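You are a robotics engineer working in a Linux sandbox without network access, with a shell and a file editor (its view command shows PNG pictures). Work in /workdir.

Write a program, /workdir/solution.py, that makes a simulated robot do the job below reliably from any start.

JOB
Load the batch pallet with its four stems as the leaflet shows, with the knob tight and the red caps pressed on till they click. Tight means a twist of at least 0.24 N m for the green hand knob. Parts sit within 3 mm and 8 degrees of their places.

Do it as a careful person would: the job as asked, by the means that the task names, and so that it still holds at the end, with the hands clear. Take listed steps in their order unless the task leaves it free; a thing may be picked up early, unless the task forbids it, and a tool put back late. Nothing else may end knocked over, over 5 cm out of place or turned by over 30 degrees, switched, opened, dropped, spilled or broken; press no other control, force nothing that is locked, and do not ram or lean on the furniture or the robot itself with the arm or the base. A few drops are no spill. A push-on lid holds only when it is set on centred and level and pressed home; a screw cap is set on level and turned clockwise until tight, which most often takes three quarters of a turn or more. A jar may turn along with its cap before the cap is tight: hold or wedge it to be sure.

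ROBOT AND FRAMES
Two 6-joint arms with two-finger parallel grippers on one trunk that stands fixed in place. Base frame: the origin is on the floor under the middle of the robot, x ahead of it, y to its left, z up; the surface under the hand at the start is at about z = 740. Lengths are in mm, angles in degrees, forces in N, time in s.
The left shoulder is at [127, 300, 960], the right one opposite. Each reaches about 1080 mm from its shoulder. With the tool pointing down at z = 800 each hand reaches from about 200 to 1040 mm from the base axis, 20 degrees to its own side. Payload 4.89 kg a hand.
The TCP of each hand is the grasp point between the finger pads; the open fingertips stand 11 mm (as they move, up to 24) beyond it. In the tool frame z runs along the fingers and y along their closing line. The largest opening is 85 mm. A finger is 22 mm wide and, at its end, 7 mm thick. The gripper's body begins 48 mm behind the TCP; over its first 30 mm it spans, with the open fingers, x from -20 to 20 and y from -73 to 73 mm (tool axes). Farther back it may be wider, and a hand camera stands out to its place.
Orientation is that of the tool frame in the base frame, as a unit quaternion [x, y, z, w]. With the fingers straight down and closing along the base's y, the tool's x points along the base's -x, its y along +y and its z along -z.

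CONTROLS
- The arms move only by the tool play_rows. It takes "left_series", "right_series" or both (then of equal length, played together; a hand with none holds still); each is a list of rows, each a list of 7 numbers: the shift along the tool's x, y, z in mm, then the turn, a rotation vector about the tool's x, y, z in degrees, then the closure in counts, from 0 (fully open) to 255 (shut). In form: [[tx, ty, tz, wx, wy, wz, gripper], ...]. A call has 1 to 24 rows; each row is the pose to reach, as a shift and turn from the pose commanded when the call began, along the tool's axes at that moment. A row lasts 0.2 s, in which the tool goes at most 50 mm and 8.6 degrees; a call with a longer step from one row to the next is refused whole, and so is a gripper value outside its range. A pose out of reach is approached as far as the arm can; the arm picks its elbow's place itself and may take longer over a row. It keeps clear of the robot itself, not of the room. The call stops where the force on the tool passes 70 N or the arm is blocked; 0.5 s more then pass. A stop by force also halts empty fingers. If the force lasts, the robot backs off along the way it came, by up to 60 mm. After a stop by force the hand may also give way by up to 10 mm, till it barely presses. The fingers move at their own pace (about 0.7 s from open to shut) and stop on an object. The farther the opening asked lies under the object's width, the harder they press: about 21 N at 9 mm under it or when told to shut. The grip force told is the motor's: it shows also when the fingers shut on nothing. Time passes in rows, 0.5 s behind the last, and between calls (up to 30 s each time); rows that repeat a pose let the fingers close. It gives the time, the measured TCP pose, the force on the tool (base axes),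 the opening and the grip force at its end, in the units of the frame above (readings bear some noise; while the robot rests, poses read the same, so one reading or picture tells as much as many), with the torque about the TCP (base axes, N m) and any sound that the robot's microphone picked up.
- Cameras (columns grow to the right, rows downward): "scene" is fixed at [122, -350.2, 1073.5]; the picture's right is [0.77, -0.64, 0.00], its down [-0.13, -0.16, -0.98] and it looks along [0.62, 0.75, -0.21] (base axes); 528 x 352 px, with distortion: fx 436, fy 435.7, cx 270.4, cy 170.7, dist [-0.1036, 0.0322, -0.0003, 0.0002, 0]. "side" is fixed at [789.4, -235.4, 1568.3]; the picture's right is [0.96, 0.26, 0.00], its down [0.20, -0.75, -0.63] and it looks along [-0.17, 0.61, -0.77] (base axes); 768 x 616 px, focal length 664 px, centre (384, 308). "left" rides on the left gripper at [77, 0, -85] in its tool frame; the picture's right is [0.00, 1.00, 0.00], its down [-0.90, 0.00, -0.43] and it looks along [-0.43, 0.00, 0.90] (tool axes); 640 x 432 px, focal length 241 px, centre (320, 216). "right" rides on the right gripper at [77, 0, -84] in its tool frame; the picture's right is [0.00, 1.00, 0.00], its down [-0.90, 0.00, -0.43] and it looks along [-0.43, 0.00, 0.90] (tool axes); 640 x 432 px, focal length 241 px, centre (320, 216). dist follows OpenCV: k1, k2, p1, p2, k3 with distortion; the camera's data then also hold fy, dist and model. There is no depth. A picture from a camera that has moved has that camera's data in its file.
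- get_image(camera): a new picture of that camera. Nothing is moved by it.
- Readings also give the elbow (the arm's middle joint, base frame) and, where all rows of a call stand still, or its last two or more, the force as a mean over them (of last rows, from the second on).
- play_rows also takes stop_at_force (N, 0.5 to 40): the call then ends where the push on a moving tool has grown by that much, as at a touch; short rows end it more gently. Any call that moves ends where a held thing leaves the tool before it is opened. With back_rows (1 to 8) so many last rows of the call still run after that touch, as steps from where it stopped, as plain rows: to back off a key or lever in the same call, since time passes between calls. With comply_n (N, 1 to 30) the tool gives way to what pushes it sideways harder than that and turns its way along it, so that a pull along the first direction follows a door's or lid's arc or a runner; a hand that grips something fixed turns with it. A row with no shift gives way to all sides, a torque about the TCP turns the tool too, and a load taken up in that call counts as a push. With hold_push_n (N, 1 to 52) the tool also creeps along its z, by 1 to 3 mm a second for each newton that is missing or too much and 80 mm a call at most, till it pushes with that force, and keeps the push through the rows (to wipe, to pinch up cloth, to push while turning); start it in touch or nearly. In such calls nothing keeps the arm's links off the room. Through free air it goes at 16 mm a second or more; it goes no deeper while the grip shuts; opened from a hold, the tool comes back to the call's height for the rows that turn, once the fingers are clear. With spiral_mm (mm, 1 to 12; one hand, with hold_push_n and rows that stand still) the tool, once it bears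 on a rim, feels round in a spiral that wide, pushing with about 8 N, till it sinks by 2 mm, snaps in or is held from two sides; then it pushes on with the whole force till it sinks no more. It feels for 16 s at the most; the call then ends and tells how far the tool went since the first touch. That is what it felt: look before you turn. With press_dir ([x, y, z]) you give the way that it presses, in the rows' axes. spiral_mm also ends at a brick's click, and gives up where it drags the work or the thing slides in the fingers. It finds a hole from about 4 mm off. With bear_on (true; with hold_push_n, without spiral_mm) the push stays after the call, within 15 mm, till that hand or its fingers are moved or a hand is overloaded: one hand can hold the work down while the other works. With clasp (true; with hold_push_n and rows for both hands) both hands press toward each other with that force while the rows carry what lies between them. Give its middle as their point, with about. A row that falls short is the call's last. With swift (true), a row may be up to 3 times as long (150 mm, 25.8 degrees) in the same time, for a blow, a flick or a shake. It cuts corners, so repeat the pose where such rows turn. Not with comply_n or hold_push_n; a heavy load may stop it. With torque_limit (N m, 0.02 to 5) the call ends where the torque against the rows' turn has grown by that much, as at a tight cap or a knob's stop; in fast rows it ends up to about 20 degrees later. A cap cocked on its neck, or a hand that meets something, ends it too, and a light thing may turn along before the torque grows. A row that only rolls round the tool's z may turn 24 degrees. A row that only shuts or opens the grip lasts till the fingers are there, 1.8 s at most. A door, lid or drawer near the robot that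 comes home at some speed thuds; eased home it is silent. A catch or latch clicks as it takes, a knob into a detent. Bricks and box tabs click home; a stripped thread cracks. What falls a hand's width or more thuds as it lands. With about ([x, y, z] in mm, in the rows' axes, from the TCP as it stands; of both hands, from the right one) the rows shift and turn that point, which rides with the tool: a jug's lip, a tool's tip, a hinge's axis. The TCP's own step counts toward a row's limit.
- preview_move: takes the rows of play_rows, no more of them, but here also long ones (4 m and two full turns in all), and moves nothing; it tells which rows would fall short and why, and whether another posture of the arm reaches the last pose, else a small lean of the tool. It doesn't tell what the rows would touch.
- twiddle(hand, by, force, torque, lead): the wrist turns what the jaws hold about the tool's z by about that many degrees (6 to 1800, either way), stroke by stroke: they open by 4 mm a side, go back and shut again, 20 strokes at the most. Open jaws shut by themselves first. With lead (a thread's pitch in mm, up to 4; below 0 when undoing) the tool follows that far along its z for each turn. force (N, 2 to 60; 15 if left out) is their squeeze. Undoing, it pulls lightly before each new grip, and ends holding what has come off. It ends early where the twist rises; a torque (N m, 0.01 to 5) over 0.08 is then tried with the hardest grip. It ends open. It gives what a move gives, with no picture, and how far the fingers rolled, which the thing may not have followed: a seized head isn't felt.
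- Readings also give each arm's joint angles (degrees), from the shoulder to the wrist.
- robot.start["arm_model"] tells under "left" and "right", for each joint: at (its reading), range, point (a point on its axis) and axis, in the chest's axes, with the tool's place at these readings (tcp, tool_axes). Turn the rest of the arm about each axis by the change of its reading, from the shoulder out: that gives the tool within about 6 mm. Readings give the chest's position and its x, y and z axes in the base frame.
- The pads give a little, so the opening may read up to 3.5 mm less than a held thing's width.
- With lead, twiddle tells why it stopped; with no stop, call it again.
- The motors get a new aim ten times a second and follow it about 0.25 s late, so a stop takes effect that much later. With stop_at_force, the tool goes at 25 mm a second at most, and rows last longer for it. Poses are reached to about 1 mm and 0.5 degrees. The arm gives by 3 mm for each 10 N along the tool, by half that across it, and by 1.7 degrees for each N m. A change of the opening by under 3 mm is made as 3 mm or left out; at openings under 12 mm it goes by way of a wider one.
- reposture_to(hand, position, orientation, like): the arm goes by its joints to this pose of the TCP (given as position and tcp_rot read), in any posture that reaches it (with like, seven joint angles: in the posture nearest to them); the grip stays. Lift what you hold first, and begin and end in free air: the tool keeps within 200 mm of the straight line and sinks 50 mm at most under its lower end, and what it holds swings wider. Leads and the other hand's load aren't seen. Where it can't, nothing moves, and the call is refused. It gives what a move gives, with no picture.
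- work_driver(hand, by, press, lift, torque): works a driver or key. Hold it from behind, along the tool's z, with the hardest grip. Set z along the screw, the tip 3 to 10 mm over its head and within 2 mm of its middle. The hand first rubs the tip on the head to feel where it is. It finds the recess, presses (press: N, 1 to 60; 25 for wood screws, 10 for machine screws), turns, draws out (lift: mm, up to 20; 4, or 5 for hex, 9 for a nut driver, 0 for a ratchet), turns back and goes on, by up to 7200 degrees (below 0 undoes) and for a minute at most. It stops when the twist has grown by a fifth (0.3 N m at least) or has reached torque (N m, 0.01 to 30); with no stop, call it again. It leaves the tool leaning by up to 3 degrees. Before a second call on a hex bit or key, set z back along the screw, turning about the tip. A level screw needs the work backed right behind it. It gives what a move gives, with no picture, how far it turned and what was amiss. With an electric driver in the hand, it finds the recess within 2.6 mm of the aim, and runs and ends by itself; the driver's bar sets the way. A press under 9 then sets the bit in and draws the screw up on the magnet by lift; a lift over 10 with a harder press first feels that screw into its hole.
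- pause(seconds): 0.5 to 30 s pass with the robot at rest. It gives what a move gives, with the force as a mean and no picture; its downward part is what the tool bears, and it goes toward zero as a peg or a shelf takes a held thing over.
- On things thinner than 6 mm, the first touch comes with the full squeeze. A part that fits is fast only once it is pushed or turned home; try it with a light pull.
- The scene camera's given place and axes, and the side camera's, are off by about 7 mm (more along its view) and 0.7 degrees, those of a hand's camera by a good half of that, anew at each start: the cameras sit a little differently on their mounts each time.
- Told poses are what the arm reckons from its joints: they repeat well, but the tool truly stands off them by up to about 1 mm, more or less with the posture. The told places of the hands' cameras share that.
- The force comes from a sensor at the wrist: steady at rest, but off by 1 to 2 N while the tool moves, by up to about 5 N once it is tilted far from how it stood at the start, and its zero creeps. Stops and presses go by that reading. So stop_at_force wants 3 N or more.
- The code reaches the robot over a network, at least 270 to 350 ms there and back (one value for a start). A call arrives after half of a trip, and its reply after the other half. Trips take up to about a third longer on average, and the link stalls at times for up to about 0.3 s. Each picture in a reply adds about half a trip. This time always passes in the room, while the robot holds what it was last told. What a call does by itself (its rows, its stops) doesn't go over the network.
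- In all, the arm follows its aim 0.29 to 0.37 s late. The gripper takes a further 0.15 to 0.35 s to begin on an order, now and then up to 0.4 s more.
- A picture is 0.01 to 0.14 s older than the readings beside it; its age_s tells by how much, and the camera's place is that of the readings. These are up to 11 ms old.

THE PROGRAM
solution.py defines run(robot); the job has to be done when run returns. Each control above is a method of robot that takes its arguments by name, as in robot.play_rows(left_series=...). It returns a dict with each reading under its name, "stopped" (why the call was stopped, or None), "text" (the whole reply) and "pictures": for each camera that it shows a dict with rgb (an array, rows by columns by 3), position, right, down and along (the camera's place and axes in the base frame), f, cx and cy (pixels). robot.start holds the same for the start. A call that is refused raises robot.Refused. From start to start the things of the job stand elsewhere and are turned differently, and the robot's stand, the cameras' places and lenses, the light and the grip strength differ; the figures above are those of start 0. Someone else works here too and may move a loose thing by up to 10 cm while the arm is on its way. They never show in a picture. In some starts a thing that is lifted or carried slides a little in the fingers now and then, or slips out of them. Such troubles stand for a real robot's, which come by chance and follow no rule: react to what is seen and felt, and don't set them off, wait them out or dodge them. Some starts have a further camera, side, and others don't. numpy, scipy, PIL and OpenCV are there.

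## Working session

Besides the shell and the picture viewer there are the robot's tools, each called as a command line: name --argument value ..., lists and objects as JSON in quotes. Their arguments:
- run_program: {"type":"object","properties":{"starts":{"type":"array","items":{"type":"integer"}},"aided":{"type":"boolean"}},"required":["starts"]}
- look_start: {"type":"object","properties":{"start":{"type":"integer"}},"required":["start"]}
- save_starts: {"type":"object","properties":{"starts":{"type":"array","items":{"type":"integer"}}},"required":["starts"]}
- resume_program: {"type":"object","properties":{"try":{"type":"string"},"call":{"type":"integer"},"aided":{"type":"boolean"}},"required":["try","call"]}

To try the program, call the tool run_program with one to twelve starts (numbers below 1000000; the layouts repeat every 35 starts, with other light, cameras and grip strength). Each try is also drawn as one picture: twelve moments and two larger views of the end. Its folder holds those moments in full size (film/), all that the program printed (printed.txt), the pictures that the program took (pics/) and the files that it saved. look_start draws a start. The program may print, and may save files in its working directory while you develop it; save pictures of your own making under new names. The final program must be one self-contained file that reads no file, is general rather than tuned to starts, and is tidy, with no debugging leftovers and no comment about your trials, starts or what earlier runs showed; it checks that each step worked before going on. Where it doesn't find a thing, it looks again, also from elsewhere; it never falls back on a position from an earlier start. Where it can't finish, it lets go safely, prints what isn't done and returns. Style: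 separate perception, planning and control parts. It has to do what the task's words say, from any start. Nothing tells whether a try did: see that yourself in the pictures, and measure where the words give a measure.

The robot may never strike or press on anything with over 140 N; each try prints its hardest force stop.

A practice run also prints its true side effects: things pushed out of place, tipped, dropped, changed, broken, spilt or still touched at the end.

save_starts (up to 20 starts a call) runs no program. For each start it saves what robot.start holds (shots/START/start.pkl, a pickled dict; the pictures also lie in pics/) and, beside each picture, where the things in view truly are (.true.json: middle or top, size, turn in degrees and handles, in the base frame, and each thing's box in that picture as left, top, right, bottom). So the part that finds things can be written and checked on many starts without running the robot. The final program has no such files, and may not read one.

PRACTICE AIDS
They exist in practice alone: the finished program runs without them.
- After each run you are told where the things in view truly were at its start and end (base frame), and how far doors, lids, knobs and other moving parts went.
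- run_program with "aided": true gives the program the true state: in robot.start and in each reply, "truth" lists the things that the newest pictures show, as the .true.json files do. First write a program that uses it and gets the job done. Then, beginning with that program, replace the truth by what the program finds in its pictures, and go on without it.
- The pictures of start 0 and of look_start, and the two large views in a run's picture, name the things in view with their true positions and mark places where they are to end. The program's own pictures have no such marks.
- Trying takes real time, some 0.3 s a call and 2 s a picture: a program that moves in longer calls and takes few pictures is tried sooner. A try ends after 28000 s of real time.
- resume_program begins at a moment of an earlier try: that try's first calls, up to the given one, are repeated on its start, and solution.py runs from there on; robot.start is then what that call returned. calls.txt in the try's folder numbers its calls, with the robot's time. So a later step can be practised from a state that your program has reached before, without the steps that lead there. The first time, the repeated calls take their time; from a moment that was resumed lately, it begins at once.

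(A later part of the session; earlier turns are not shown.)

```bash
cd /workdir; cat src/a_base.py src/c_plan.py
```

```text
"""Load the batch pallet as its leaflet shows.

The left hand does the work and finds everything with its own camera. Lengths are in mm, angles
in degrees and forces in N. A pose is a 4 x 4 matrix, in the robot's base frame unless said
otherwise. The file has five parts: geometry, perception, planning, control and the job itself.
"""
from collections import Counter
from dataclasses import dataclass, replace
from functools import cached_property, lru_cache
from itertools import combinations, product

import cv2
import numpy as np
from scipy.spatial.transform import Rotation

# =================================================================================================
# Geometry: poses, and the shapes of the parts and of the hand
# =================================================================================================

UP = np.array([0.0, 0.0, 1.0])


def shift(x=0.0, y=0.0, z=0.0):
    pose = np.eye(4)
    pose[:3, 3] = x, y, z
    return pose


def turn(x=0.0, y=0.0, z=0.0):
    """The pose that turns by a rotation vector."""
    pose = np.eye(4)
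    pose[:3, :3] = cv2.Rodrigues(np.radians([x, y, z]))[0]
    return pose


def inverse(pose):
    result = np.eye(4)
    result[:3, :3] = pose[:3, :3].T
    result[:3, 3] = -pose[:3, :3].T @ pose[:3, 3]
    return result


def apply(pose, points):
    return np.asarray(points, float) @ pose[:3, :3].T + pose[:3, 3]


def as_step(pose):
    """A pose as six numbers: its shift and its rotation vector."""
    return np.r_[pose[:3, 3], Rotation.from_matrix(pose[:3, :3]).as_rotvec(degrees=True)]


def from_step(step):
    return shift(*step[:3]) @ turn(*step[3:])


def placed(x, y, z, yaw=0.0):
    return shift(x, y, z) @ turn(z=yaw)


def turned_about(point, rotation):
    return shift(*point) @ rotation @ shift(*-np.asarray(point))


def bearing(vector):
    return np.degrees(np.arctan2(vector[1], vector[0]))


def heading(angle):
    return np.array([np.cos(np.radians(angle)), np.sin(np.radians(angle)), 0.0])


def wrapped(angle, period=360.0):
    return (angle + period / 2) % period - period / 2


def tilt_of(pose):
    return np.degrees(np.arccos(np.clip(pose[2, 2], -1, 1)))


def apart(a, b):
    """The level distance between two points."""
    return float(np.hypot(a[0] - b[0], a[1] - b[1]))


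def spaced(a, b, spacing):
    """Values or points from a to b, both included, at most so far apart."""
    return np.linspace(a, b, int(np.ceil(np.linalg.norm(np.subtract(b, a)) / spacing)) + 1)


def segment(a, b, spacing, trim=0.0):
    """Points along a straight edge, and their tangents."""
    a, b = np.asarray(a, float), np.asarray(b, float)
    length = np.linalg.norm(b - a)
    count = max(1, round((length - 2 * trim) / spacing))
    along = trim + (np.arange(count) + 0.5) / count * (length - 2 * trim)
    tangent = (b - a) / length
    return a + along[:, None] * tangent, np.tile(tangent, (count, 1))


def ring(radius, z, spacing):
    """Points round a level circle, and their tangents."""
    count = 4 * max(3, round(np.pi / 2 * radius / spacing))
    angle = np.arange(count) * 2 * np.pi / count
    cos, sin, zero = np.cos(angle), np.sin(angle), np.zeros(count)
    return np.c_[radius * cos, radius * sin, zero + z], np.c_[-sin, cos, zero]


class Block:
    """A box on its own z axis. A hollow one is cut out of the solids and shows only its mouth."""

    def __init__(self, length, width, bottom, top, pose=np.eye(4), hollow=False):
        self.half = np.array([length, width]) / 2
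        self.bottom, self.top, self.pose, self.hollow = bottom, top, pose, hollow

    def depth(self, points):
        x, y, z = np.moveaxis(points, -1, 0)
        return np.minimum(np.minimum(self.half[0] - abs(x), self.half[1] - abs(y)),
                          np.minimum(z - self.bottom, np.inf if self.hollow else self.top - z))

    def skin(self, spacing):
        corners = self.half * [(1, 1), (-1, 1), (-1, -1), (1, -1)]
        for z in spaced(self.bottom, self.top, spacing):
            for a, b in zip(corners, np.roll(corners, 1, axis=0)):
                yield spaced((*a, z), (*b, z), spacing)

    def edges(self, eye, spacing):
        corners = self.half * [(1, 1), (-1, 1), (-1, -1), (1, -1)]
        for a, b in zip(corners, np.roll(corners, 1, axis=0)):
            yield segment((*a, self.top), (*b, self.top), spacing, 1.0)
            if not self.hollow:
                yield segment((*a, self.bottom), (*b, self.bottom), spacing, 1.0)
                yield segment((*a, self.bottom), (*a, self.top), spacing, 1.0)


class Lathe:
    """A turned body, given by (radius, z) pairs from the bottom up; rims are its sharp rings."""

    def __init__(self, profile, rims=None, pose=np.eye(4), hollow=False):
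        self.profile = np.array(profile, float)
        self.rims = range(len(profile)) if rims is None else rims
        self.pose, self.hollow = pose, hollow

    def depth(self, points):
        x, y, z = np.moveaxis(points, -1, 0)
        radii, heights = self.profile.T
        return np.minimum(np.interp(z, heights, radii) - np.hypot(x, y),
                          np.minimum(z - heights[0], np.inf if self.hollow else heights[-1] - z))

    def skin(self, spacing):
        radii, heights = self.profile.T
        for z in spaced(heights[0], heights[-1], spacing):
            yield ring(np.interp(z, heights, radii), z, spacing)[0]
        for radius in np.arange(radii[-1] - 2 * spacing, 0, -2 * spacing):
            yield ring(radius, heights[-1], 2 * spacing)[0]

    def edges(self, eye, spacing):
        if self.hollow:
            yield ring(*self.profile[-1], spacing)
            return
        for index in self.rims:
            yield ring(*self.profile[index], spacing)
        reach, side = max(np.hypot(*eye[:2]), 1e-6), bearing(eye)
        for (r0, z0), (r1, z1) in zip(self.profile, self.profile[1:]):
            grazing = (r0 + (r1 - r0) * (eye[2] - z0) / (z1 - z0)) / reach
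            if abs(grazing) < 0.95 and z1 - z0 > 2.5:
                for sign in (1, -1):
                    out = heading(side + sign * np.degrees(np.arccos(grazing)))
                    yield segment(r0 * out + z0 * UP, r1 * out + z1 * UP, spacing, 0.3)


class Shape:
    """A body made of pieces. A part's frame has its origin under its middle and z upward."""

    RAY = np.r_[np.arange(0.5, 6, 0.75), np.arange(6, 30, 2.0), np.arange(30, 450, 4.0)]

    def __init__(self, *pieces):
        self.pieces = pieces
        self.solids = [apply(piece.pose, np.vstack(list(piece.skin(4.0))))
                       for piece in pieces if not piece.hollow]
        self.skin = np.vstack(self.solids)
        self.middle = (self.skin.min(axis=0) + self.skin.max(axis=0)) / 2
        self.radius = np.linalg.norm(self.skin - self.middle, axis=1).max() + 2

    def depth(self, points):
        """How deep the points lie in the body; below zero outside."""
        solid = np.full(points.shape[:-1], -np.inf)
        for piece in self.pieces:
            depth = piece.depth(apply(inverse(piece.pose), points))
            solid = np.minimum(solid, -depth) if piece.hollow else np.maximum(solid, depth)
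        return solid

    def hides(self, points, eye, slack=0.12):
        """Tells which of the points the body hides from the eye."""
        length = np.linalg.norm(eye - points, axis=1)
        toward = (eye - points) / length[:, None]
        closest = np.einsum("ij,ij->i", self.middle - points, toward)
        miss = np.sum((self.middle - points) ** 2, axis=1) - closest ** 2
        near = (miss[:, None] + (self.RAY - closest[:, None]) ** 2 < self.radius ** 2)
        ray, step = np.nonzero(near & (self.RAY < length[:, None]))
        hidden = np.zeros(len(points), bool)
        hidden[ray[self.depth(points[ray] + self.RAY[step, None] * toward[ray]) > slack]] = True
        return hidden

    def edges(self, eye, spacing):
        """The edge points that can be seen from the eye, and their tangents."""
        points, tangents = [], []
        for piece in self.pieces:
            for spots, ways in piece.edges(apply(inverse(piece.pose), eye), spacing):
                points.append(apply(piece.pose, spots))
                tangents.append(ways @ piece.pose[:3, :3].T)
        points, tangents = np.vstack(points), np.vstack(tangents)
        seen = ~self.hides(points, eye)
        return points[seen], tangents[seen]


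def fingertip(gap):
    """How far the fingertips stand beyond the TCP at this opening."""
    return np.sqrt(57.5 ** 2 - (gap / 2 - 5.5) ** 2) - 33.0


def link(a, b, width, thickness):
    """A bar of the finger linkage between two (y, z) joints."""
    length = np.hypot(b[0] - a[0], b[1] - a[1])
    pose = shift(0, *a) @ turn(x=-np.degrees(np.arctan2(b[0] - a[0], b[1] - a[1])))
    return Block(width, thickness, -thickness / 2, length + thickness / 2, pose)


@lru_cache(maxsize=None)
def hand_shape(gap):
    """The fingers, their linkage and the palm in the tool frame, at an opening in whole mm."""
    half, tip = gap / 2, fingertip(gap)
    elbow = np.array([55.2, -63.5]) + gap / 85 * np.array([6.9, -23.8])
    pieces = [Block(40, 84, -102, -66), Block(34, 56, -66, -50)]
    for side in (1, -1):
        mirror = np.array([side, 1])
        knuckle = mirror * (half + 25.7, tip - 51)
        pieces += [Block(22, 7.5, tip - 38, tip, shift(y=side * (half + 3.75))),
                   Block(16, 5, tip - 38, tip - 11, shift(y=side * (half + 10))),
                   link(mirror * (half + 8, tip - 30), knuckle, 27, 11),
                   link(mirror * (13.2, -77.5), mirror * (half + 7.7, tip - 44.5), 39, 12),
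                   link(knuckle, mirror * elbow, 30, 12),
                   link(mirror * elbow, mirror * (30.6, -83.5), 30, 12)]
    return Shape(*pieces)


FINGERS_DOWN = turn(y=180)
PAD_HALF_WIDTH = 11.0
CAMERA_MOUNT = shift(77, 0, -85) @ turn(y=-25.5) @ turn(z=90)
HAND_BODY = Shape(Lathe([(40, -245), (40, -100)]), Block(20, 34, -122, -82, shift(x=-44)),
                  Block(34, 34, -32, 6, CAMERA_MOUNT), Block(40, 16, -125, -100, shift(x=55)))


@dataclass(frozen=True, eq=False)
class Grip:
    """A stretch of a part's axis that the pads can hold; floor is the lowest they may reach."""
    width: float
    low: float
    high: float
    sides: tuple = tuple(range(0, 360, 15))  # turns of the closing line from the part's y axis
    floor: float = 1.0


@dataclass(frozen=True, eq=False)
class Kind:
    """A kind of part. Its first grip is the one by which it goes onto the pallet."""
    name: str
    colour: str
    shape: Shape
    grips: tuple = ()
    tumbles: tuple = ()  # the turns from upright into the other ways in which it can rest
    oblong: bool = False
    proof: float = 0.95  # the evidence, from edges and colour, that tells it from look-alikes


PALLET_TOP, PALLET_RADIUS, POST_TOP = 22.0, 85.0, 79.0
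POCKETS = [turn(z=90 * k) @ shift(55, 0, PALLET_TOP) for k in range(4)]
PEG_HOLE = turn(z=-45) @ shift(68, 0, PALLET_TOP)
ON_SIDE, ON_END, ON_HEAD = turn(x=90), turn(y=90), turn(y=180)

PALLET = Kind("pallet", "grey", Shape(
    Lathe([(PALLET_RADIUS, 0), (PALLET_RADIUS, PALLET_TOP)], rims=[1]),
    *[Block(40.5, 24.5, -8, 0, pocket, hollow=True) for pocket in POCKETS],
    Lathe([(4.0, -14), (4.0, 0)], pose=PEG_HOLE, hollow=True),
    Lathe([(3.85, PALLET_TOP), (3.85, POST_TOP - 0.8)], rims=[1])))
NEST = Kind("nest", "blue", Shape(
    Block(39.7, 23.7, 0.3, 21.7), Block(30.7, 14.7, 12, 21.7, hollow=True)),
    (Grip(24, 10.5, 21.7, (0, 180), floor=10), Grip(40, 8, 21.7, (90, 270))),
    (ON_SIDE, ON_END, ON_HEAD), oblong=True)
STEM = Kind("stem", "grey", Shape(
    Block(29.4, 13.3, 0.2, 12.8),
    Lathe([(3.05, 12.8), (4, 25), (5.85, 35), (7.3, 45), (7.55, 53), (6.4, 60), (4.5, 68)], rims=[]),
    Lathe([(6.0, 68), (5.6, 78.8), (4.8, 80)], rims=[0, 2])),
    (Grip(12, 66.5, 79), Grip(29.5, 2, 12.8, (90, 270)), Grip(13.3, 2, 12.8, (0, 180))),
    (turn(x=89), turn(y=97.7)), oblong=True, proof=0.8)
DISC = Kind("disc", "black", Shape(
    Lathe([(43.8, 0.5), (43.8, 5.8)]), Lathe([(15, 5.8), (15, 19.8)], rims=[1]),
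    Lathe([(4.3, -1), (4.3, 19.8)], hollow=True)),
    (Grip(30, 8, 19.8, floor=7.5),))
WASHER = Kind("washer", "yellow", Shape(
    Lathe([(11.85, 0.4), (11.85, 7.7)]), Lathe([(4.5, -1), (4.5, 7.7)], hollow=True),
    Lathe([(4.5, -4), (4.5, -0.4)], pose=ON_HEAD, hollow=True)),
    (Grip(24, 1.5, 7.7),), (ON_END,))
KNOB = Kind("knob", "green", Shape(
    Lathe([(10, 0), (10, 6.4)], rims=[0]), Lathe([(15.9, 6.4), (15.9, 18.5), (13.5, 22.2)]),
    Lathe([(4.3, -12), (4.3, 0)], pose=ON_HEAD, hollow=True)),
    (Grip(32, 8, 18.5),), (ON_END, ON_HEAD))
CAP = Kind("cap", "red", Shape(
    Lathe([(8.5, 0.6), (8.5, 15.5), (7.1, 17)], rims=[0, 1]),
    Lathe([(6.2, -12), (6.2, -0.6)], pose=ON_HEAD, hollow=True)),
    (Grip(17, 4, 15.5),), (ON_END, ON_HEAD), proof=1.08)
PEG = Kind("peg", "yellow", Shape(
    Lathe([(3.7, 0.8), (3.7, 15)], rims=[0]), Lathe([(8.9, 15), (8.9, 34.6), (8.2, 35.7)], rims=[0, 2])),
    (Grip(18, 21, 34.6),), (ON_END, ON_HEAD))


@dataclass(eq=False)
class Thing:
    """A part, or the pallet, and where it is."""
    kind: Kind
    pose: np.ndarray

    @property
    def shape(self):
        return self.kind.shape

    @property
    def middle(self):
        return apply(self.pose, self.shape.middle)

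    @property
    def yaw(self):
        return bearing(self.pose[:3, 0])


def resting(kind, rotation, point):
    """The pose of a part that is turned so and rests at the height of the point, centred over it."""
    x, y, _ = apply(rotation, kind.shape.middle)
    return shift(*np.subtract(point, (x, y, apply(rotation, kind.shape.skin)[:, 2].min()))) @ rotation


@dataclass(eq=False)
class Seat:
    """A part's place in the pallet's frame, and the part once it is there."""
    kind: Kind
    pose: np.ndarray
    way_in: float  # how far the part sinks from where it first meets its seat
    base: "Seat" = None  # the seat whose part it goes into or onto
    part: Thing = None
    done: bool = False  # whether the part is fastened, if need be, and was seen to sit right


def leaflet_seats():
    """The seats in the order of the leaflet's steps."""
    nests = [Seat(NEST, pocket @ shift(z=-8), 8) for pocket in POCKETS]
    stems = [Seat(STEM, nest.pose @ shift(z=11.7), 10.3, nest) for nest in nests]
    clamp = [Seat(DISC, shift(z=38.3), POST_TOP - 38.3), Seat(WASHER, shift(z=58.3), POST_TOP - 58.3),
             Seat(KNOB, shift(z=66.3), POST_TOP - 66.3)]
    caps = [Seat(CAP, stem.pose @ shift(z=68), 12, stem) for stem in stems]
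    return nests + stems + clamp + caps + [Seat(PEG, PEG_HOLE @ shift(z=-14.3), 14.3)]


# =================================================================================================
# Planning: the arm's linkage, clearances, viewpoints, grasps and routes
# =================================================================================================

STAND_OFF = 58.0  # how far before a grasp, and after a release, the hand stops to look
< truncated lines 367-432 >
... bearing(wrist - self.base) - np.degrees(np.arcsin(self.wrist_aside / distance))
        ahead, left = heading(swing), heading(swing + 90)
        bend_axis = np.cross(tool[:3, 2], left)
        if np.linalg.norm(bend_axis) < 0.4:
            return None
        bend_axis /= np.linalg.norm(bend_axis)
        knuckle = wrist - self.wrist_link * bend_axis
        out, up = (knuckle - self.base) @ ahead, knuckle[2] - self.base[2]
        span = np.hypot(out, up)
        if not 200 < span < self.upper + self.fore:
            return None
        rise = np.arctan2(up, out) + np.arccos(
            (self.upper ** 2 + span ** 2 - self.fore ** 2) / (2 * self.upper * span))
        elbow = self.base + self.upper * (np.cos(rise) * ahead + np.sin(rise) * UP)
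        forearm = np.linspace(elbow, knuckle - self.wrist_aside * left, len(self.FOREARM))
        roll = -np.degrees(np.arctan2(bend_axis @ tool[:3, 1], -bend_axis @ tool[:3, 0]))
        return Posture(swing, roll, self.upper + self.fore - span,
                       forearm + self.elbow_aside * left, np.array([knuckle, wrist]))

    def swung_in(self, tool, most):
        """The tool's pose once the whole arm has turned, if need be, to swing no farther left."""
        posture = self.solve(tool)
        return turned_about(self.base, turn(z=min(most - posture.swing, 0) if posture else 0)) @ tool

    def path(self, start, goal, stride=30.0):
        """Poses from start to goal: the wrist goes straight and its last joint stays in range."""
        ends = []
        for tool in (start, goal):
            yaw, lean = yaw_and_lean(tool)
            posture = self.solve(tool)
            if posture:
                yaw = posture.swing + posture.roll + wrapped(yaw - posture.swing - posture.roll)
            ends.append(np.r_[self.wrist(tool)[:2], tool[2, 3], yaw, lean])
        change = ends[1] - ends[0]
        count = max(np.linalg.norm(goal[:3, 3] - start[:3, 3]) / stride,
                    (abs(change[3]) + np.linalg.norm(change[4:])) / 8.0, 0.5)
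        poses = []
        for x, y, z, yaw, *lean in np.linspace(*ends, int(np.ceil(count)) + 1)[1:]:
            tool = tool_pose((0, 0, z), yaw, lean)
            poses.append(shift(*((x, y) - self.wrist(tool)[:2])) @ tool)
        return poses


class Relief:
    """The heights of all that stands on the table, but for the things left out."""

    def __init__(self, scene, left_out=()):
        solids = [apply(thing.pose, solid) for thing in scene.things if thing not in left_out
                  for solid in thing.shape.solids]
        tops = np.zeros(MAP_SHAPE, np.float32)
        for solid in sorted(solids, key=lambda points: points[:, 2].max()):
            outline = cv2.convexHull(np.column_stack(cells(solid)[::-1]))
            cv2.fillConvexPoly(tops, outline, float(solid[:, 2].max()))
        self.grown = {0: np.maximum(tops, scene.table + scene.floor.heights)}

    def overlap(self, points, margin):
        """How far the points must rise to clear all that lies within the margin beside them."""
        if margin not in self.grown:
            self.grown[margin] = cv2.dilate(self.grown[0], round_brush(margin))
        return float(np.max(self.grown[margin][cells(points)] - points[:, 2]))


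@dataclass
class Grasp:
    held: np.ndarray  # the part's pose in the tool frame
    width: float
    rest: np.ndarray  # how the part is turned when this grasp sets it down
    opening: float = 85.0  # that of the jaws as they come
    direct: bool = False  # whether the part can go to its seat in this grasp


def make_grasp(part, grip, side, slant):
    """The grasp that comes at this slant from the part's top, or None if the pads get no hold.

    The pads cover as much of the grip as they can while they stay above the table, both as the
    part lies now and as it will be set down.
    """
    rotation = turn(z=side) @ turn(y=slant) @ FINGERS_DOWN
    upright = abs(slant) <= STEEPEST_LEAN
    rest = np.eye(4) if upright else turn(y=-90 * np.sign(slant)) @ turn(z=-side)
    middle, half = (grip.low + grip.high) / 2 * UP, (grip.high - grip.low) / 2
    tips = np.array(list(product(np.arange(-12, 13), [0], half - np.arange(0, 20, 0.5))))
    corners = np.array(list(product((-1, 1), (-1, 1), [0]))) * (PAD_HALF_WIDTH, grip.width / 2 + 12, 0)
    reached = middle + apply(rotation, tips[:, None] + corners)
    for up, floor in ((part.pose[2, :3], -np.inf), (rest[2, :3], grip.floor if upright else -np.inf)):
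        above = np.all(reached @ up >= max((part.shape.skin @ up).min() + 1, floor), axis=1)
        tips, reached = tips[above], reached[above]
    axis = np.linspace(-half, half, 15)[:, None] * rotation[2, :3] - tips[:, None]
    inside = np.clip(np.minimum(PAD_HALF_WIDTH - abs(axis[..., 0]), -axis[..., 2]), 0, 3)
    cover = inside.mean(axis=1) / 3 * 2 * half - 0.05 * abs(tips[:, 0])
    if not len(cover) or cover.max() < 2.0:
        return None
    tool = shift(*middle) @ rotation @ shift(*tips[cover.argmax()] - fingertip(grip.width) * UP)
    if hand_shape(round(grip.width)).depth(apply(inverse(tool), part.shape.skin)).max() > 0.7:
        return None
    return Grasp(inverse(tool), grip.width, rest)


def tipped(corner, aside, height, share=1.0):
    """A stem's pose in its seat's frame, tipped by this share onto a corner of its foot.

    That corner stands at the height given, and aside by so much toward the pocket's walls.
    """
    half = STEM.shape.pieces[0].half
    along, across = np.degrees(share * CORNER_DIP / (2 * half)) * corner
    return (shift(*np.multiply(aside, corner), height)
            @ turned_about((*(half * corner), 0), turn(y=along) @ turn(x=-across)))


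class Planner:
    """Chooses poses and routes for one arm in the scene as it is known."""

    SIGHT = turn(y=-20)[:3, 2]  # the line of sight, in the tool frame, on which things are viewed
    LEANS = [(0.0, 0.0)] + [tuple(angle * heading(way)[:2])
                            for angle in (15, 30, 45) for way in range(0, 360, 45)]

    def __init__(self, linkage, scene):
        self.linkage, self.scene = linkage, scene

    def reaches(self, tool, spare=1.0):
        """Tells whether the arm gets there within its joints' ranges and clear of the shelf."""
        posture = self.linkage.solve(tool)
        if not posture or posture.slack < 6 * spare or abs(posture.roll) > 172 - 6 * spare:
            return False
        camera = apply(tool, CAMERA_MOUNT[:3, 3])
        if np.any(np.linalg.norm(posture.forearm - camera, axis=1) < Linkage.FOREARM + 35):
            return False
        centres = np.vstack([posture.forearm, posture.wrist, tool[:3, 3], camera])
        radii = np.r_[Linkage.FOREARM, Linkage.WRIST, Linkage.WRIST, 75, 35]
        return bool(np.all(self.scene.shelf_distance(centres) > radii + 6 + 8 * spare))

    def has_room(self, relief, tool, gap, margin):
        """Tells whether the hand fits there, and the arm can come and go."""
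        if (relief.overlap(apply(tool, hand_shape(round(gap)).skin), margin) > -0.5
                or relief.overlap(apply(tool, HAND_BODY.skin), 10) > -6
                or not all(map(self.reaches, (tool, backed(tool), raised(tool, 100))))):
            return False
        return relief.overlap(self.linkage.solve(tool).wrist, 50) < -Linkage.WRIST

    def awkwardness(self, tool):
        return lean_of(tool) + 0.04 * abs(wrapped(yaw_and_lean(tool)[0] - 10))

    def viewpoint(self, target, distance, yaw=0.0):
        """A pose from which the camera sees the target, turned as near to that yaw as may be."""
        relief = Relief(self.scene)
        options = product(range(-180, 180, 20), self.LEANS)
        for extra, lean in sorted(options, key=lambda o: 0.4 * abs(o[0]) + np.hypot(*o[1])):
            rotation = tool_pose((0, 0, 0), yaw + extra, lean)
            sight = apply(rotation, CAMERA_MOUNT[:3, 3] + distance * self.SIGHT)
            tool = shift(*(target - sight)) @ rotation
            if self.has_room(relief, raised(tool, -15), 85, 16) and self.reaches(tool):
                return tool
        return None

    def route(self, start, goal, gap, load=None):
        """Poses from start to goal over all that is in the way; a load is carried low."""
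        relief = Relief(self.scene, [load] if load else [])
        points = np.vstack([hand_shape(round(gap)).skin, HAND_BODY.skin])[::3]
        if load:
            points = np.vstack([points, apply(inverse(start) @ load.pose, load.shape.skin)])
        beside, above = (16, 14) if load else (30, 25)
        low = self.scene.table + Floor.CLUTTER
        centre = tool_pose((*(self.linkage.base[:2] + (560, -130)), self.scene.table + 160))
        ways = [[]] + [[self.linkage.swung_in(end, most) for end in (start, goal)] for most in (20, 12, 0)]
        for way in ways + [[ways[2][0], centre, ways[2][1]]]:
            stops = [start, *way, goal]
            level = [start] + [pose for leg in zip(stops, stops[1:]) for pose in self.linkage.path(*leg)]
            heights = np.array([pose[2, 3] for pose in level])
            needed = heights + above + [max(relief.overlap(moved, beside), low - moved[:, 2].min())
                                        for moved in (apply(pose, points) for pose in level)]
            steps = abs(np.subtract.outer(*[np.arange(len(level))] * 2))
            needed = np.max(needed - 25 * np.maximum(steps - 1, 0), axis=1)
            poses = [raised(pose, max(lift, 0)) for pose, lift in zip(level, needed - heights)]
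            if all(self.reaches(pose, spare=0) for pose in poses[2:]):
                return poses[:1] + poses + poses[-1:] + [goal]
        return None

    def best_put(self, part, grasp, places):
        """Of the poses that the part may end in, the one that suits the hand best, or None."""
        relief, back = Relief(self.scene, [part]), inverse(grasp.held)
        for margin in MARGINS:
            for group in places:
                for place in sorted(group, key=lambda pose: self.awkwardness(pose @ back)):
                    if self.has_room(relief, place @ back, grasp.width + RELEASE, margin):
                        return place
        return None

    def onto_seat(self, part, grasp, seat):
        yaws = range(0, 360, 180 if part.kind.oblong else 5)
        return self.best_put(part, grasp, [[self.scene.pose_of(seat) @ turn(z=yaw) for yaw in yaws]])

    def corners(self, part, grasp, seat, spin):
        """The corners by which a stem can enter its nest, the handiest first."""
        relief, options = Relief(self.scene, [part]), []
        for corner in product((1, -1), repeat=2):
            tool = self.scene.pose_of(seat) @ tipped(corner, 0, seat.way_in) @ spin @ inverse(grasp.held)
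            options.append((not self.has_room(relief, tool, grasp.width, 3), lean_of(tool), corner))
        return [corner for cramped, _, corner in sorted(options) if cramped == min(options)[0]]

    def onto_table(self, part, grasp):
        """A roomy place where a plumb hand gets at the part; a lying one gets its top to the robot."""
        table = self.scene.table
        taken = (Relief(self.scene, [part]).grown[0] > table + 1) | ~self.scene.floor.bare
        room = cv2.distanceTransform(np.uint8(~taken), cv2.DIST_L2, 5) * CELL
        spots = self.linkage.base[:2] + list(product(range(400, 741, 20), range(-340, 161, 20)))
        merit = np.minimum(room[cells(spots)], 75) - 0.05 * np.hypot(*(spots - part.middle[:2]).T)
        chosen = []
        for spot in spots[np.argsort(-merit)]:
            if (len(chosen) < 4 and all(apart(spot, other) > 60 for other in chosen)
                    and all(self.reaches(tool_pose((*spot, table + z)), 2) for z in (20, 90, 190))):
                chosen.append(spot)
        rotations = [turn(z=yaw) @ grasp.rest for yaw in range(0, 360, 20)]
        rotations = [rotation for rotation in rotations if rotation[2, 2] > 0.5 or rotation[0, 2] < -0.7]
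        return self.best_put(part, grasp, [
            [resting(part.kind, rotation, (*spot, table)) for rotation in rotations]
            for spot in chosen if room[cells(spot)] > part.shape.radius + 12])

    def grasp_options(self, part):
        """The (rank, grip, side, slant) of the ways to come at the part, the handiest first.

        Rank 0 is straight from the part's top and rank 1 aslant, both by the grip that suits the
        seat. Rank 2 can still stand the part up on the table, and rank 3 only lay it down.
        """
        options = []
        for index, grip in enumerate(part.kind.grips):
            for side, slant in product(grip.sides, range(-150, 151, 10)):
                tool = part.pose @ turn(z=side) @ turn(y=slant) @ FINGERS_DOWN
                if lean_of(tool) > STEEPEST_LEAN or abs(tool[2, 1]) > 0.45:
                    continue
                lying = abs(slant) > STEEPEST_LEAN
                rank = 3 if lying else 2 if index or (slant and part.kind is KNOB) else int(slant != 0)
                cost = (self.awkwardness(tool) + 100 * abs(tool[2, 1]) + 15 * index
                        + max(lean_of(tool), abs(abs(slant) - 90 * lying))
                        + 4 * (part.kind.oblong and side % 180 > 0))
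                options.append((cost, (rank, grip, side, slant)))
        return [option for _, option in sorted(options, key=lambda item: item[0])]

    def grasp(self, part, seat):
        """The best grasp to take the part to its seat or, failing that, to a better rest."""
        options, relief, made, puts = self.grasp_options(part), Relief(self.scene, [part]), {}, {}
        for worst, margin, (rank, grip, side, slant) in product(range(4), MARGINS, options):
            if rank > worst:
                continue
            if (grip, side, slant) not in made:
                made[grip, side, slant] = make_grasp(part, grip, side, slant)
            grasp, opening, direct = made[grip, side, slant], grip.width + 2 * margin + 5, worst < 2
            if not grasp or not self.has_room(relief, part.pose @ inverse(grasp.held), opening, margin):
                continue
            key = direct, grip, slant, side if part.kind.oblong else 0
            if key not in puts:
                puts[key] = self.onto_seat(part, grasp, seat) if direct else self.onto_table(part, grasp)
            if puts[key] is not None:
                return replace(grasp, opening=opening, direct=direct)
        return None

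    def choice(self, seat):
        """The loose part that is best taken for the seat, with its grasp; that may be None."""
        parts = sorted((thing for thing in self.scene.loose if thing.kind is seat.kind),
                       key=lambda part: apart(part.middle, self.scene.pallet.middle))
        best = parts[0], None
        for part in parts:
            grasp = self.grasp(part, seat)
            if grasp and grasp.direct:
                return part, grasp
            if grasp and not best[1]:
                best = part, grasp
        return best
```

```bash
cd /workdir; sed -n 1,80p src/c_plan.py; cat src/d_control.py src/b3_track.py
```

```text
# =================================================================================================
# Planning: the arm's linkage, clearances, viewpoints, grasps and routes
# =================================================================================================

STAND_OFF = 58.0  # how far before a grasp, and after a release, the hand stops to look
STEEPEST_LEAN = 62.0
MARGINS = (6, 4, 2)  # room beside the fingers, from comfortable to tight
RELEASE = 9.0  # by how much the jaws open to let go
CORNER_DIP = 2.4  # how far the leading corner of a tipped foot lies under its two neighbours


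def tool_pose(position, yaw=0.0, lean=(0.0, 0.0)):
    """The tool pointing down, turned by yaw (0: camera toward the robot), then leant."""
    return shift(*position) @ turn(*lean) @ turn(z=yaw) @ FINGERS_DOWN


def lean_of(tool):
    return tilt_of(tool @ FINGERS_DOWN)


def yaw_and_lean(tool):
    """The yaw and the lean from which tool_pose builds this pose."""
    axis = np.cross(-UP, tool[:3, 2])
    lean = axis[:2] / max(np.linalg.norm(axis), 1e-9) * lean_of(tool)
    return bearing((turn(*-lean) @ tool @ FINGERS_DOWN)[:3, 0]), lean


def raised(pose, height):
    return shift(z=height) @ pose


def backed(tool, distance=STAND_OFF):
    return tool @ shift(z=-distance)


@dataclass
class Posture:
    swing: float  # the bearing of the arm's plane
    roll: float  # the last joint's angle
    slack: float  # how much farther the arm could stretch
    forearm: np.ndarray  # the centres of the balls of Linkage.FOREARM
    wrist: np.ndarray  # the centres of the two wrist joints


class Linkage:
    """The arm's kinematics with the elbow up, from the model that the robot tells."""

    FOREARM = np.array([60, 52, 46, 46, 46, 60, 72, 72, 72, 72, 72])  # radii, from the elbow on
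    WRIST = 62.0

    def __init__(self, start, side):
        model = start["arm_model"][side]
        points, axes = np.array(model["point"]) + start["chest position"], np.array(model["axis"])
        self.base = np.r_[points[0, :2], points[1, 2]]
        wrist = points[5] + axes[5] * ((points[6] - points[5]) @ axes[5])
        self.upper, self.fore = (np.linalg.norm(np.cross(points[b] - points[a], axes[1]))
                                 for a, b in ((1, 3), (3, 4)))
        self.elbow_aside, self.wrist_aside = (np.array([points[3], wrist]) - self.base) @ axes[1]
        self.wrist_link = np.linalg.norm(wrist - points[5])
        self.tool_length = np.linalg.norm(np.add(model["tcp"], start["chest position"]) - wrist)

    def wrist(self, tool):
        return apply(tool, (0, 0, -self.tool_length))

    def solve(self, tool):
        """The posture that reaches the tool's pose, or None."""
        wrist = self.wrist(tool)
        distance = apart(wrist, self.base)
        if distance < abs(self.wrist_aside) + 60:
            return None
        swing = bearing(wrist - self.base) - np.degrees(np.arcsin(self.wrist_aside / distance))
        ahead, left = heading(swing), heading(swing + 90)
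        bend_axis = np.cross(tool[:3, 2], left)
        if np.linalg.norm(bend_axis) < 0.4:
            return None
        bend_axis /= np.linalg.norm(bend_axis)
        knuckle = wrist - self.wrist_link * bend_axis
        out, up = (knuckle - self.base) @ ahead, knuckle[2] - self.base[2]


# =================================================================================================
# Control: the hand's moves
# =================================================================================================

TOUCH = 4.0  # the push at which a feeling move ends
GIVE = 0.3  # mm by which the arm yields to each newton


class Trouble(Exception):
    """A step did not work out."""


class Hand:
    """One hand. It keeps track of the commanded pose, since rows are relative to that."""

    def __init__(self, robot, side):
        self.robot, self.side = robot, side
        self.linkage, self.camera = Linkage(robot.start, side), Camera()
        self.reply, self.bias, self.closure, self.looks = robot.start, np.zeros(3), 0.0, 0
        self.aim, self.clicked = self.pose, False

    @property
    def pose(self):
        """The tool's measured pose."""
        pose = shift(*(self.reply[self.side + "_position"] + self.bias))
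        pose[:3, :3] = Rotation.from_quat(self.reply[self.side + "_tcp_rot"]).as_matrix()
        return pose

    @property
    def gap(self):
        return self.reply[self.side + "_finger_gap"]

    def note(self, reply, aim=None):
        """Takes in a reply; where the tool isn't at the aim, its measured pose becomes the aim."""
        self.reply = reply
        self.clicked |= any(sound in str(reply.get("heard")) for sound in ("snap", "click"))
        miss = None if aim is None else as_step(inverse(aim) @ self.pose)
        if miss is None or np.linalg.norm(miss[:3]) > 1.6 or np.linalg.norm(miss[3:]) > 0.7:
            aim, self.looks = self.pose, 0
        self.aim = aim
        if "left the tool" in (reply["stopped"] or ""):
            raise Trouble("the part slipped out of the fingers")

    def play(self, poses, **options):
        """Plays rows through the poses and tells whether they ran to their end."""
        stations = []
        for last, pose in zip([self.aim] + poses, poses):
            step = as_step(inverse(last) @ pose)
            count = int(max(np.linalg.norm(step[:3]) / 44, np.linalg.norm(step[3:]) / 8.2)) + 1
            stations += [last @ from_step(step * k / count) for k in range(1, count + 1)]
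        while stations:
            step = as_step(inverse(self.aim) @ stations[0])
            if np.linalg.norm(step[:3]) > 49 or np.linalg.norm(step[3:]) > 8.5:
                return self.play(stations, **options)
            batch, stations = stations[:20], stations[20:]
            rows = [[*as_step(inverse(self.aim) @ pose).tolist(), self.closure] for pose in batch]
            reply = self.robot.play_rows(**{self.side + "_series": rows}, **options)
            self.note(reply, None if reply["stopped"] or "hold_push_n" in options else batch[-1])
            if reply["stopped"]:
                return False
        return True

    def follow(self, poses):
        """Moves through free air."""
        for way in (poses, poses[-1:]):
            if not self.play(way):
                raise Trouble(f"a move was stopped: {self.reply['stopped']}")
            if np.linalg.norm(self.pose[:3, 3] - poses[-1][:3, 3]) < 4:
                return
        raise Trouble("the arm fell short of a pose")

    def move(self, goal, stride=30.0):
        self.follow(self.linkage.path(self.aim, goal, stride))

    def feel(self, goal, stride=1.2, force=TOUCH):
        """Goes straight to the goal in short rows, or as far as the first touch."""
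        step = as_step(inverse(self.aim) @ goal)
        count = int(np.linalg.norm(step[:3]) / stride) + 1
        return self.play([self.aim @ from_step(step * k / count) for k in range(1, count + 1)],
                         stop_at_force=force)

    def press(self, force, **options):
        """Pushes straight down with this force, and eases off again."""
        down = (-self.aim[2, :3]).tolist()
        self.play([self.aim] * 8, hold_push_n=force, press_dir=down, **options)
        dbg('press', force, self.reply['stopped'], self.reply.get('heard'), self.pose[:3, 3], self.reply['left_ft_force'])
        reached = self.aim
        self.aim = raised(reached, -GIVE * max(self.reply[self.side + "_ft_force"][2], 0))
        self.play([reached])
        dbg('eased', self.pose[:3, 3], self.reply['left_ft_force'])

    def open_to(self, gap):
        self.closure = float(np.clip(round(255 * (1 - gap / 85)), 0, 255))
        self.play([self.aim])

    def twiddle(self, angle, **options):
        """Turns what the jaws hold and ends open; tells whether the twist rose to the torque."""
        self.note(self.robot.twiddle(hand=self.side, by=angle, **options))
        self.closure = float(np.clip(round(255 * (1 - self.gap / 85)), 0, 255))
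        return "torque asked" in (self.reply["stopped"] or "")

    def look(self):
        """Takes a picture. Its pose is steadier than the readings, and so corrects them."""
        picture = self.robot.get_image(camera=self.side)["pictures"][self.side]
        view = View(picture, self.camera, self.gap)
        self.bias += 0.5 * (view.tool[:3, 3] - self.pose[:3, 3])
        miss = as_step(inverse(self.aim) @ view.tool)
        self.looks += 1
        self.aim = self.aim @ from_step(miss * max(1 / self.looks, 0.3))
        return view


# =================================================================================================
# Perception: keeping track of what has been found
# =================================================================================================

def drop_vanished(scene, view, held):
    """Forgets the loose parts that the view should show but doesn't; returns where they were."""
    gone = []
    for thing in scene.loose:
        if thing is not held and np.linalg.norm(thing.middle - view.eye) < 380:
            others = [other for other in scene.things if other is not thing]
            match = fit([Thing(thing.kind, thing.pose)], [view], others, reaches=(3, 1.5))
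            if match.count > 25 and match.share < 0.35:
                dbg('   vanished', thing.kind.name, thing.middle, match)
                gone.append(thing)
    scene.loose = [thing for thing in scene.loose if thing not in gone]
    return [thing.middle for thing in gone]


def track_assembly(scene, views, reaches=(5, 3, 2, 1.5)):
    """Fits the pallet with all that is on it, and tells whether it is still about where it was."""
    things = scene.assembly
    level = shift(z=scene.table - scene.pallet.pose[2, 3])
    copies = [Thing(thing.kind, level @ thing.pose) for thing in things]
    match = fit(copies, views, scene.loose, (3, 3, 0.4, 0, 0, 3), reaches=reaches)
    dbg('   assembly', match, as_step(inverse(things[0].pose) @ copies[0].pose))
    if match.share < 0.55:
        return False
    for thing, copy in zip(things, copies):
        thing.pose = copy.pose
    return True


def refind_assembly(scene, views):
    """Finds the pallet anew, with all that is on it, and tells whether it was found."""
    pallet = find_pallet(views, scene.table)
    if pallet is None:
        return False
    turn_to_peg_hole(pallet, nearest_views(views, pallet.middle))
    move = pallet.pose @ inverse(scene.pallet.pose)
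    for thing in scene.assembly:
        thing.pose = move @ thing.pose
    return track_assembly(scene, nearest_views(views, pallet.middle))


def track_part(scene, part, views):
    """Fits a loose part anew, also a little way off, and tells whether it was found."""
    others = [thing for thing in scene.things if thing is not part]
    height = apply(part.pose, part.shape.skin)[:, 2].min()
    spread = ON_TABLE if height < scene.table + 3 else ANYHOW
    found, match = seek(part.kind, [part.pose], shifts_within(4), views, others, spread=spread)
    dbg('   part', part.kind.name, match, as_step(inverse(part.pose) @ found.pose))
    if not is_there(found, match, views, others, 0.1):
        found, match = identify(part.kind, np.r_[part.middle[:2], height], views, others, 20)
        if not is_there(found, match, views, others):
            return False
    part.pose = found.pose
    return True


def pose_in_hand(scene, part, held, view, lifted):
    """The part's pose in the tool frame as the view shows it, or None if it isn't there.

    On the table its height is known. Once lifted it can slide down and swing between the pads,
    but one view leaves that vague, so the pose is changed only for one that fits clearly better.
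    """
    others = [thing for thing in scene.things if thing is not part]
    pads = shift(z=fingertip(20) - 6) @ turn(y=np.degrees(np.arctan2(held[0, 2], held[2, 2])))
    pivot = view.tool @ pads
    down = pivot[2, [0, 2]] ** 2
    across, along = (0.2 + 2.5 * down) if lifted else (2.0 - 1.7 * down)
    fitting = {"spread": (across, 0.3, along, 0, 5 if lifted else 1.5, 3), "pivot": pivot}
    found = Thing(part.kind, view.tool @ held)
    before = agreement(found, view, others)
    match = fit([found], [view], others, **fitting)
    dbg('   in hand', before, match, as_step(inverse(pivot) @ found.pose @ inverse(held) @ pads))
    if lifted and before > max(match.share - 0.1, 0.55):
        return held
    if match.share < 0.65:
        poses = [pivot @ turn(y=swing) @ inverse(pads) @ held for swing in range(-30, 31, 5)]
        slides = shifts_within(12, 1.0, pivot[:3, [0, 2]].T)
        slid, better = seek(part.kind, poses, slides, [view], others, **fitting)
        dbg('   slid', better, as_step(inverse(pivot) @ slid.pose @ inverse(held) @ pads))
        if better.share > match.share + 0.15 and better.count > 0.6 * match.count:
            found, match = slid, better
    return inverse(view.tool) @ found.pose if match.share > 0.5 else None


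def offset_from_seat(scene, seat, pose):
    """How far a part at this pose is from its seat: in mm, and in degrees."""
    local = inverse(scene.pose_of(seat)) @ pose
    twist = abs(wrapped(bearing(local[:3, 0]), 180)) if seat.kind.oblong else 0
    return (np.linalg.norm(apply(local, seat.kind.shape.middle) - seat.kind.shape.middle),
            max(tilt_of(local), twist))


def sits_right(scene, seat, views):
    """Fits the seat's part and tells whether it sits in its place; None where too little shows."""
    part = seat.part
    found = Thing(part.kind, part.pose)
    others = [thing for thing in scene.things if thing is not part]
    match = fit([found], views, others, (1, 1, 2, 1.5, 1.5, 3), reaches=(3, 2, 1.5))
    distance, angle = offset_from_seat(scene, seat, found.pose)
    dbg('   sits', part.kind.name, match, as_step(inverse(scene.pose_of(seat)) @ found.pose), distance, angle)
    if match.count < 25:
        return None
    if match.share < 0.5 or distance > 2.6 or angle > 6:
        return False
    part.pose = placed(*found.pose[:2, 3], scene.pose_of(seat)[2, 3], found.yaw)
    return True
```

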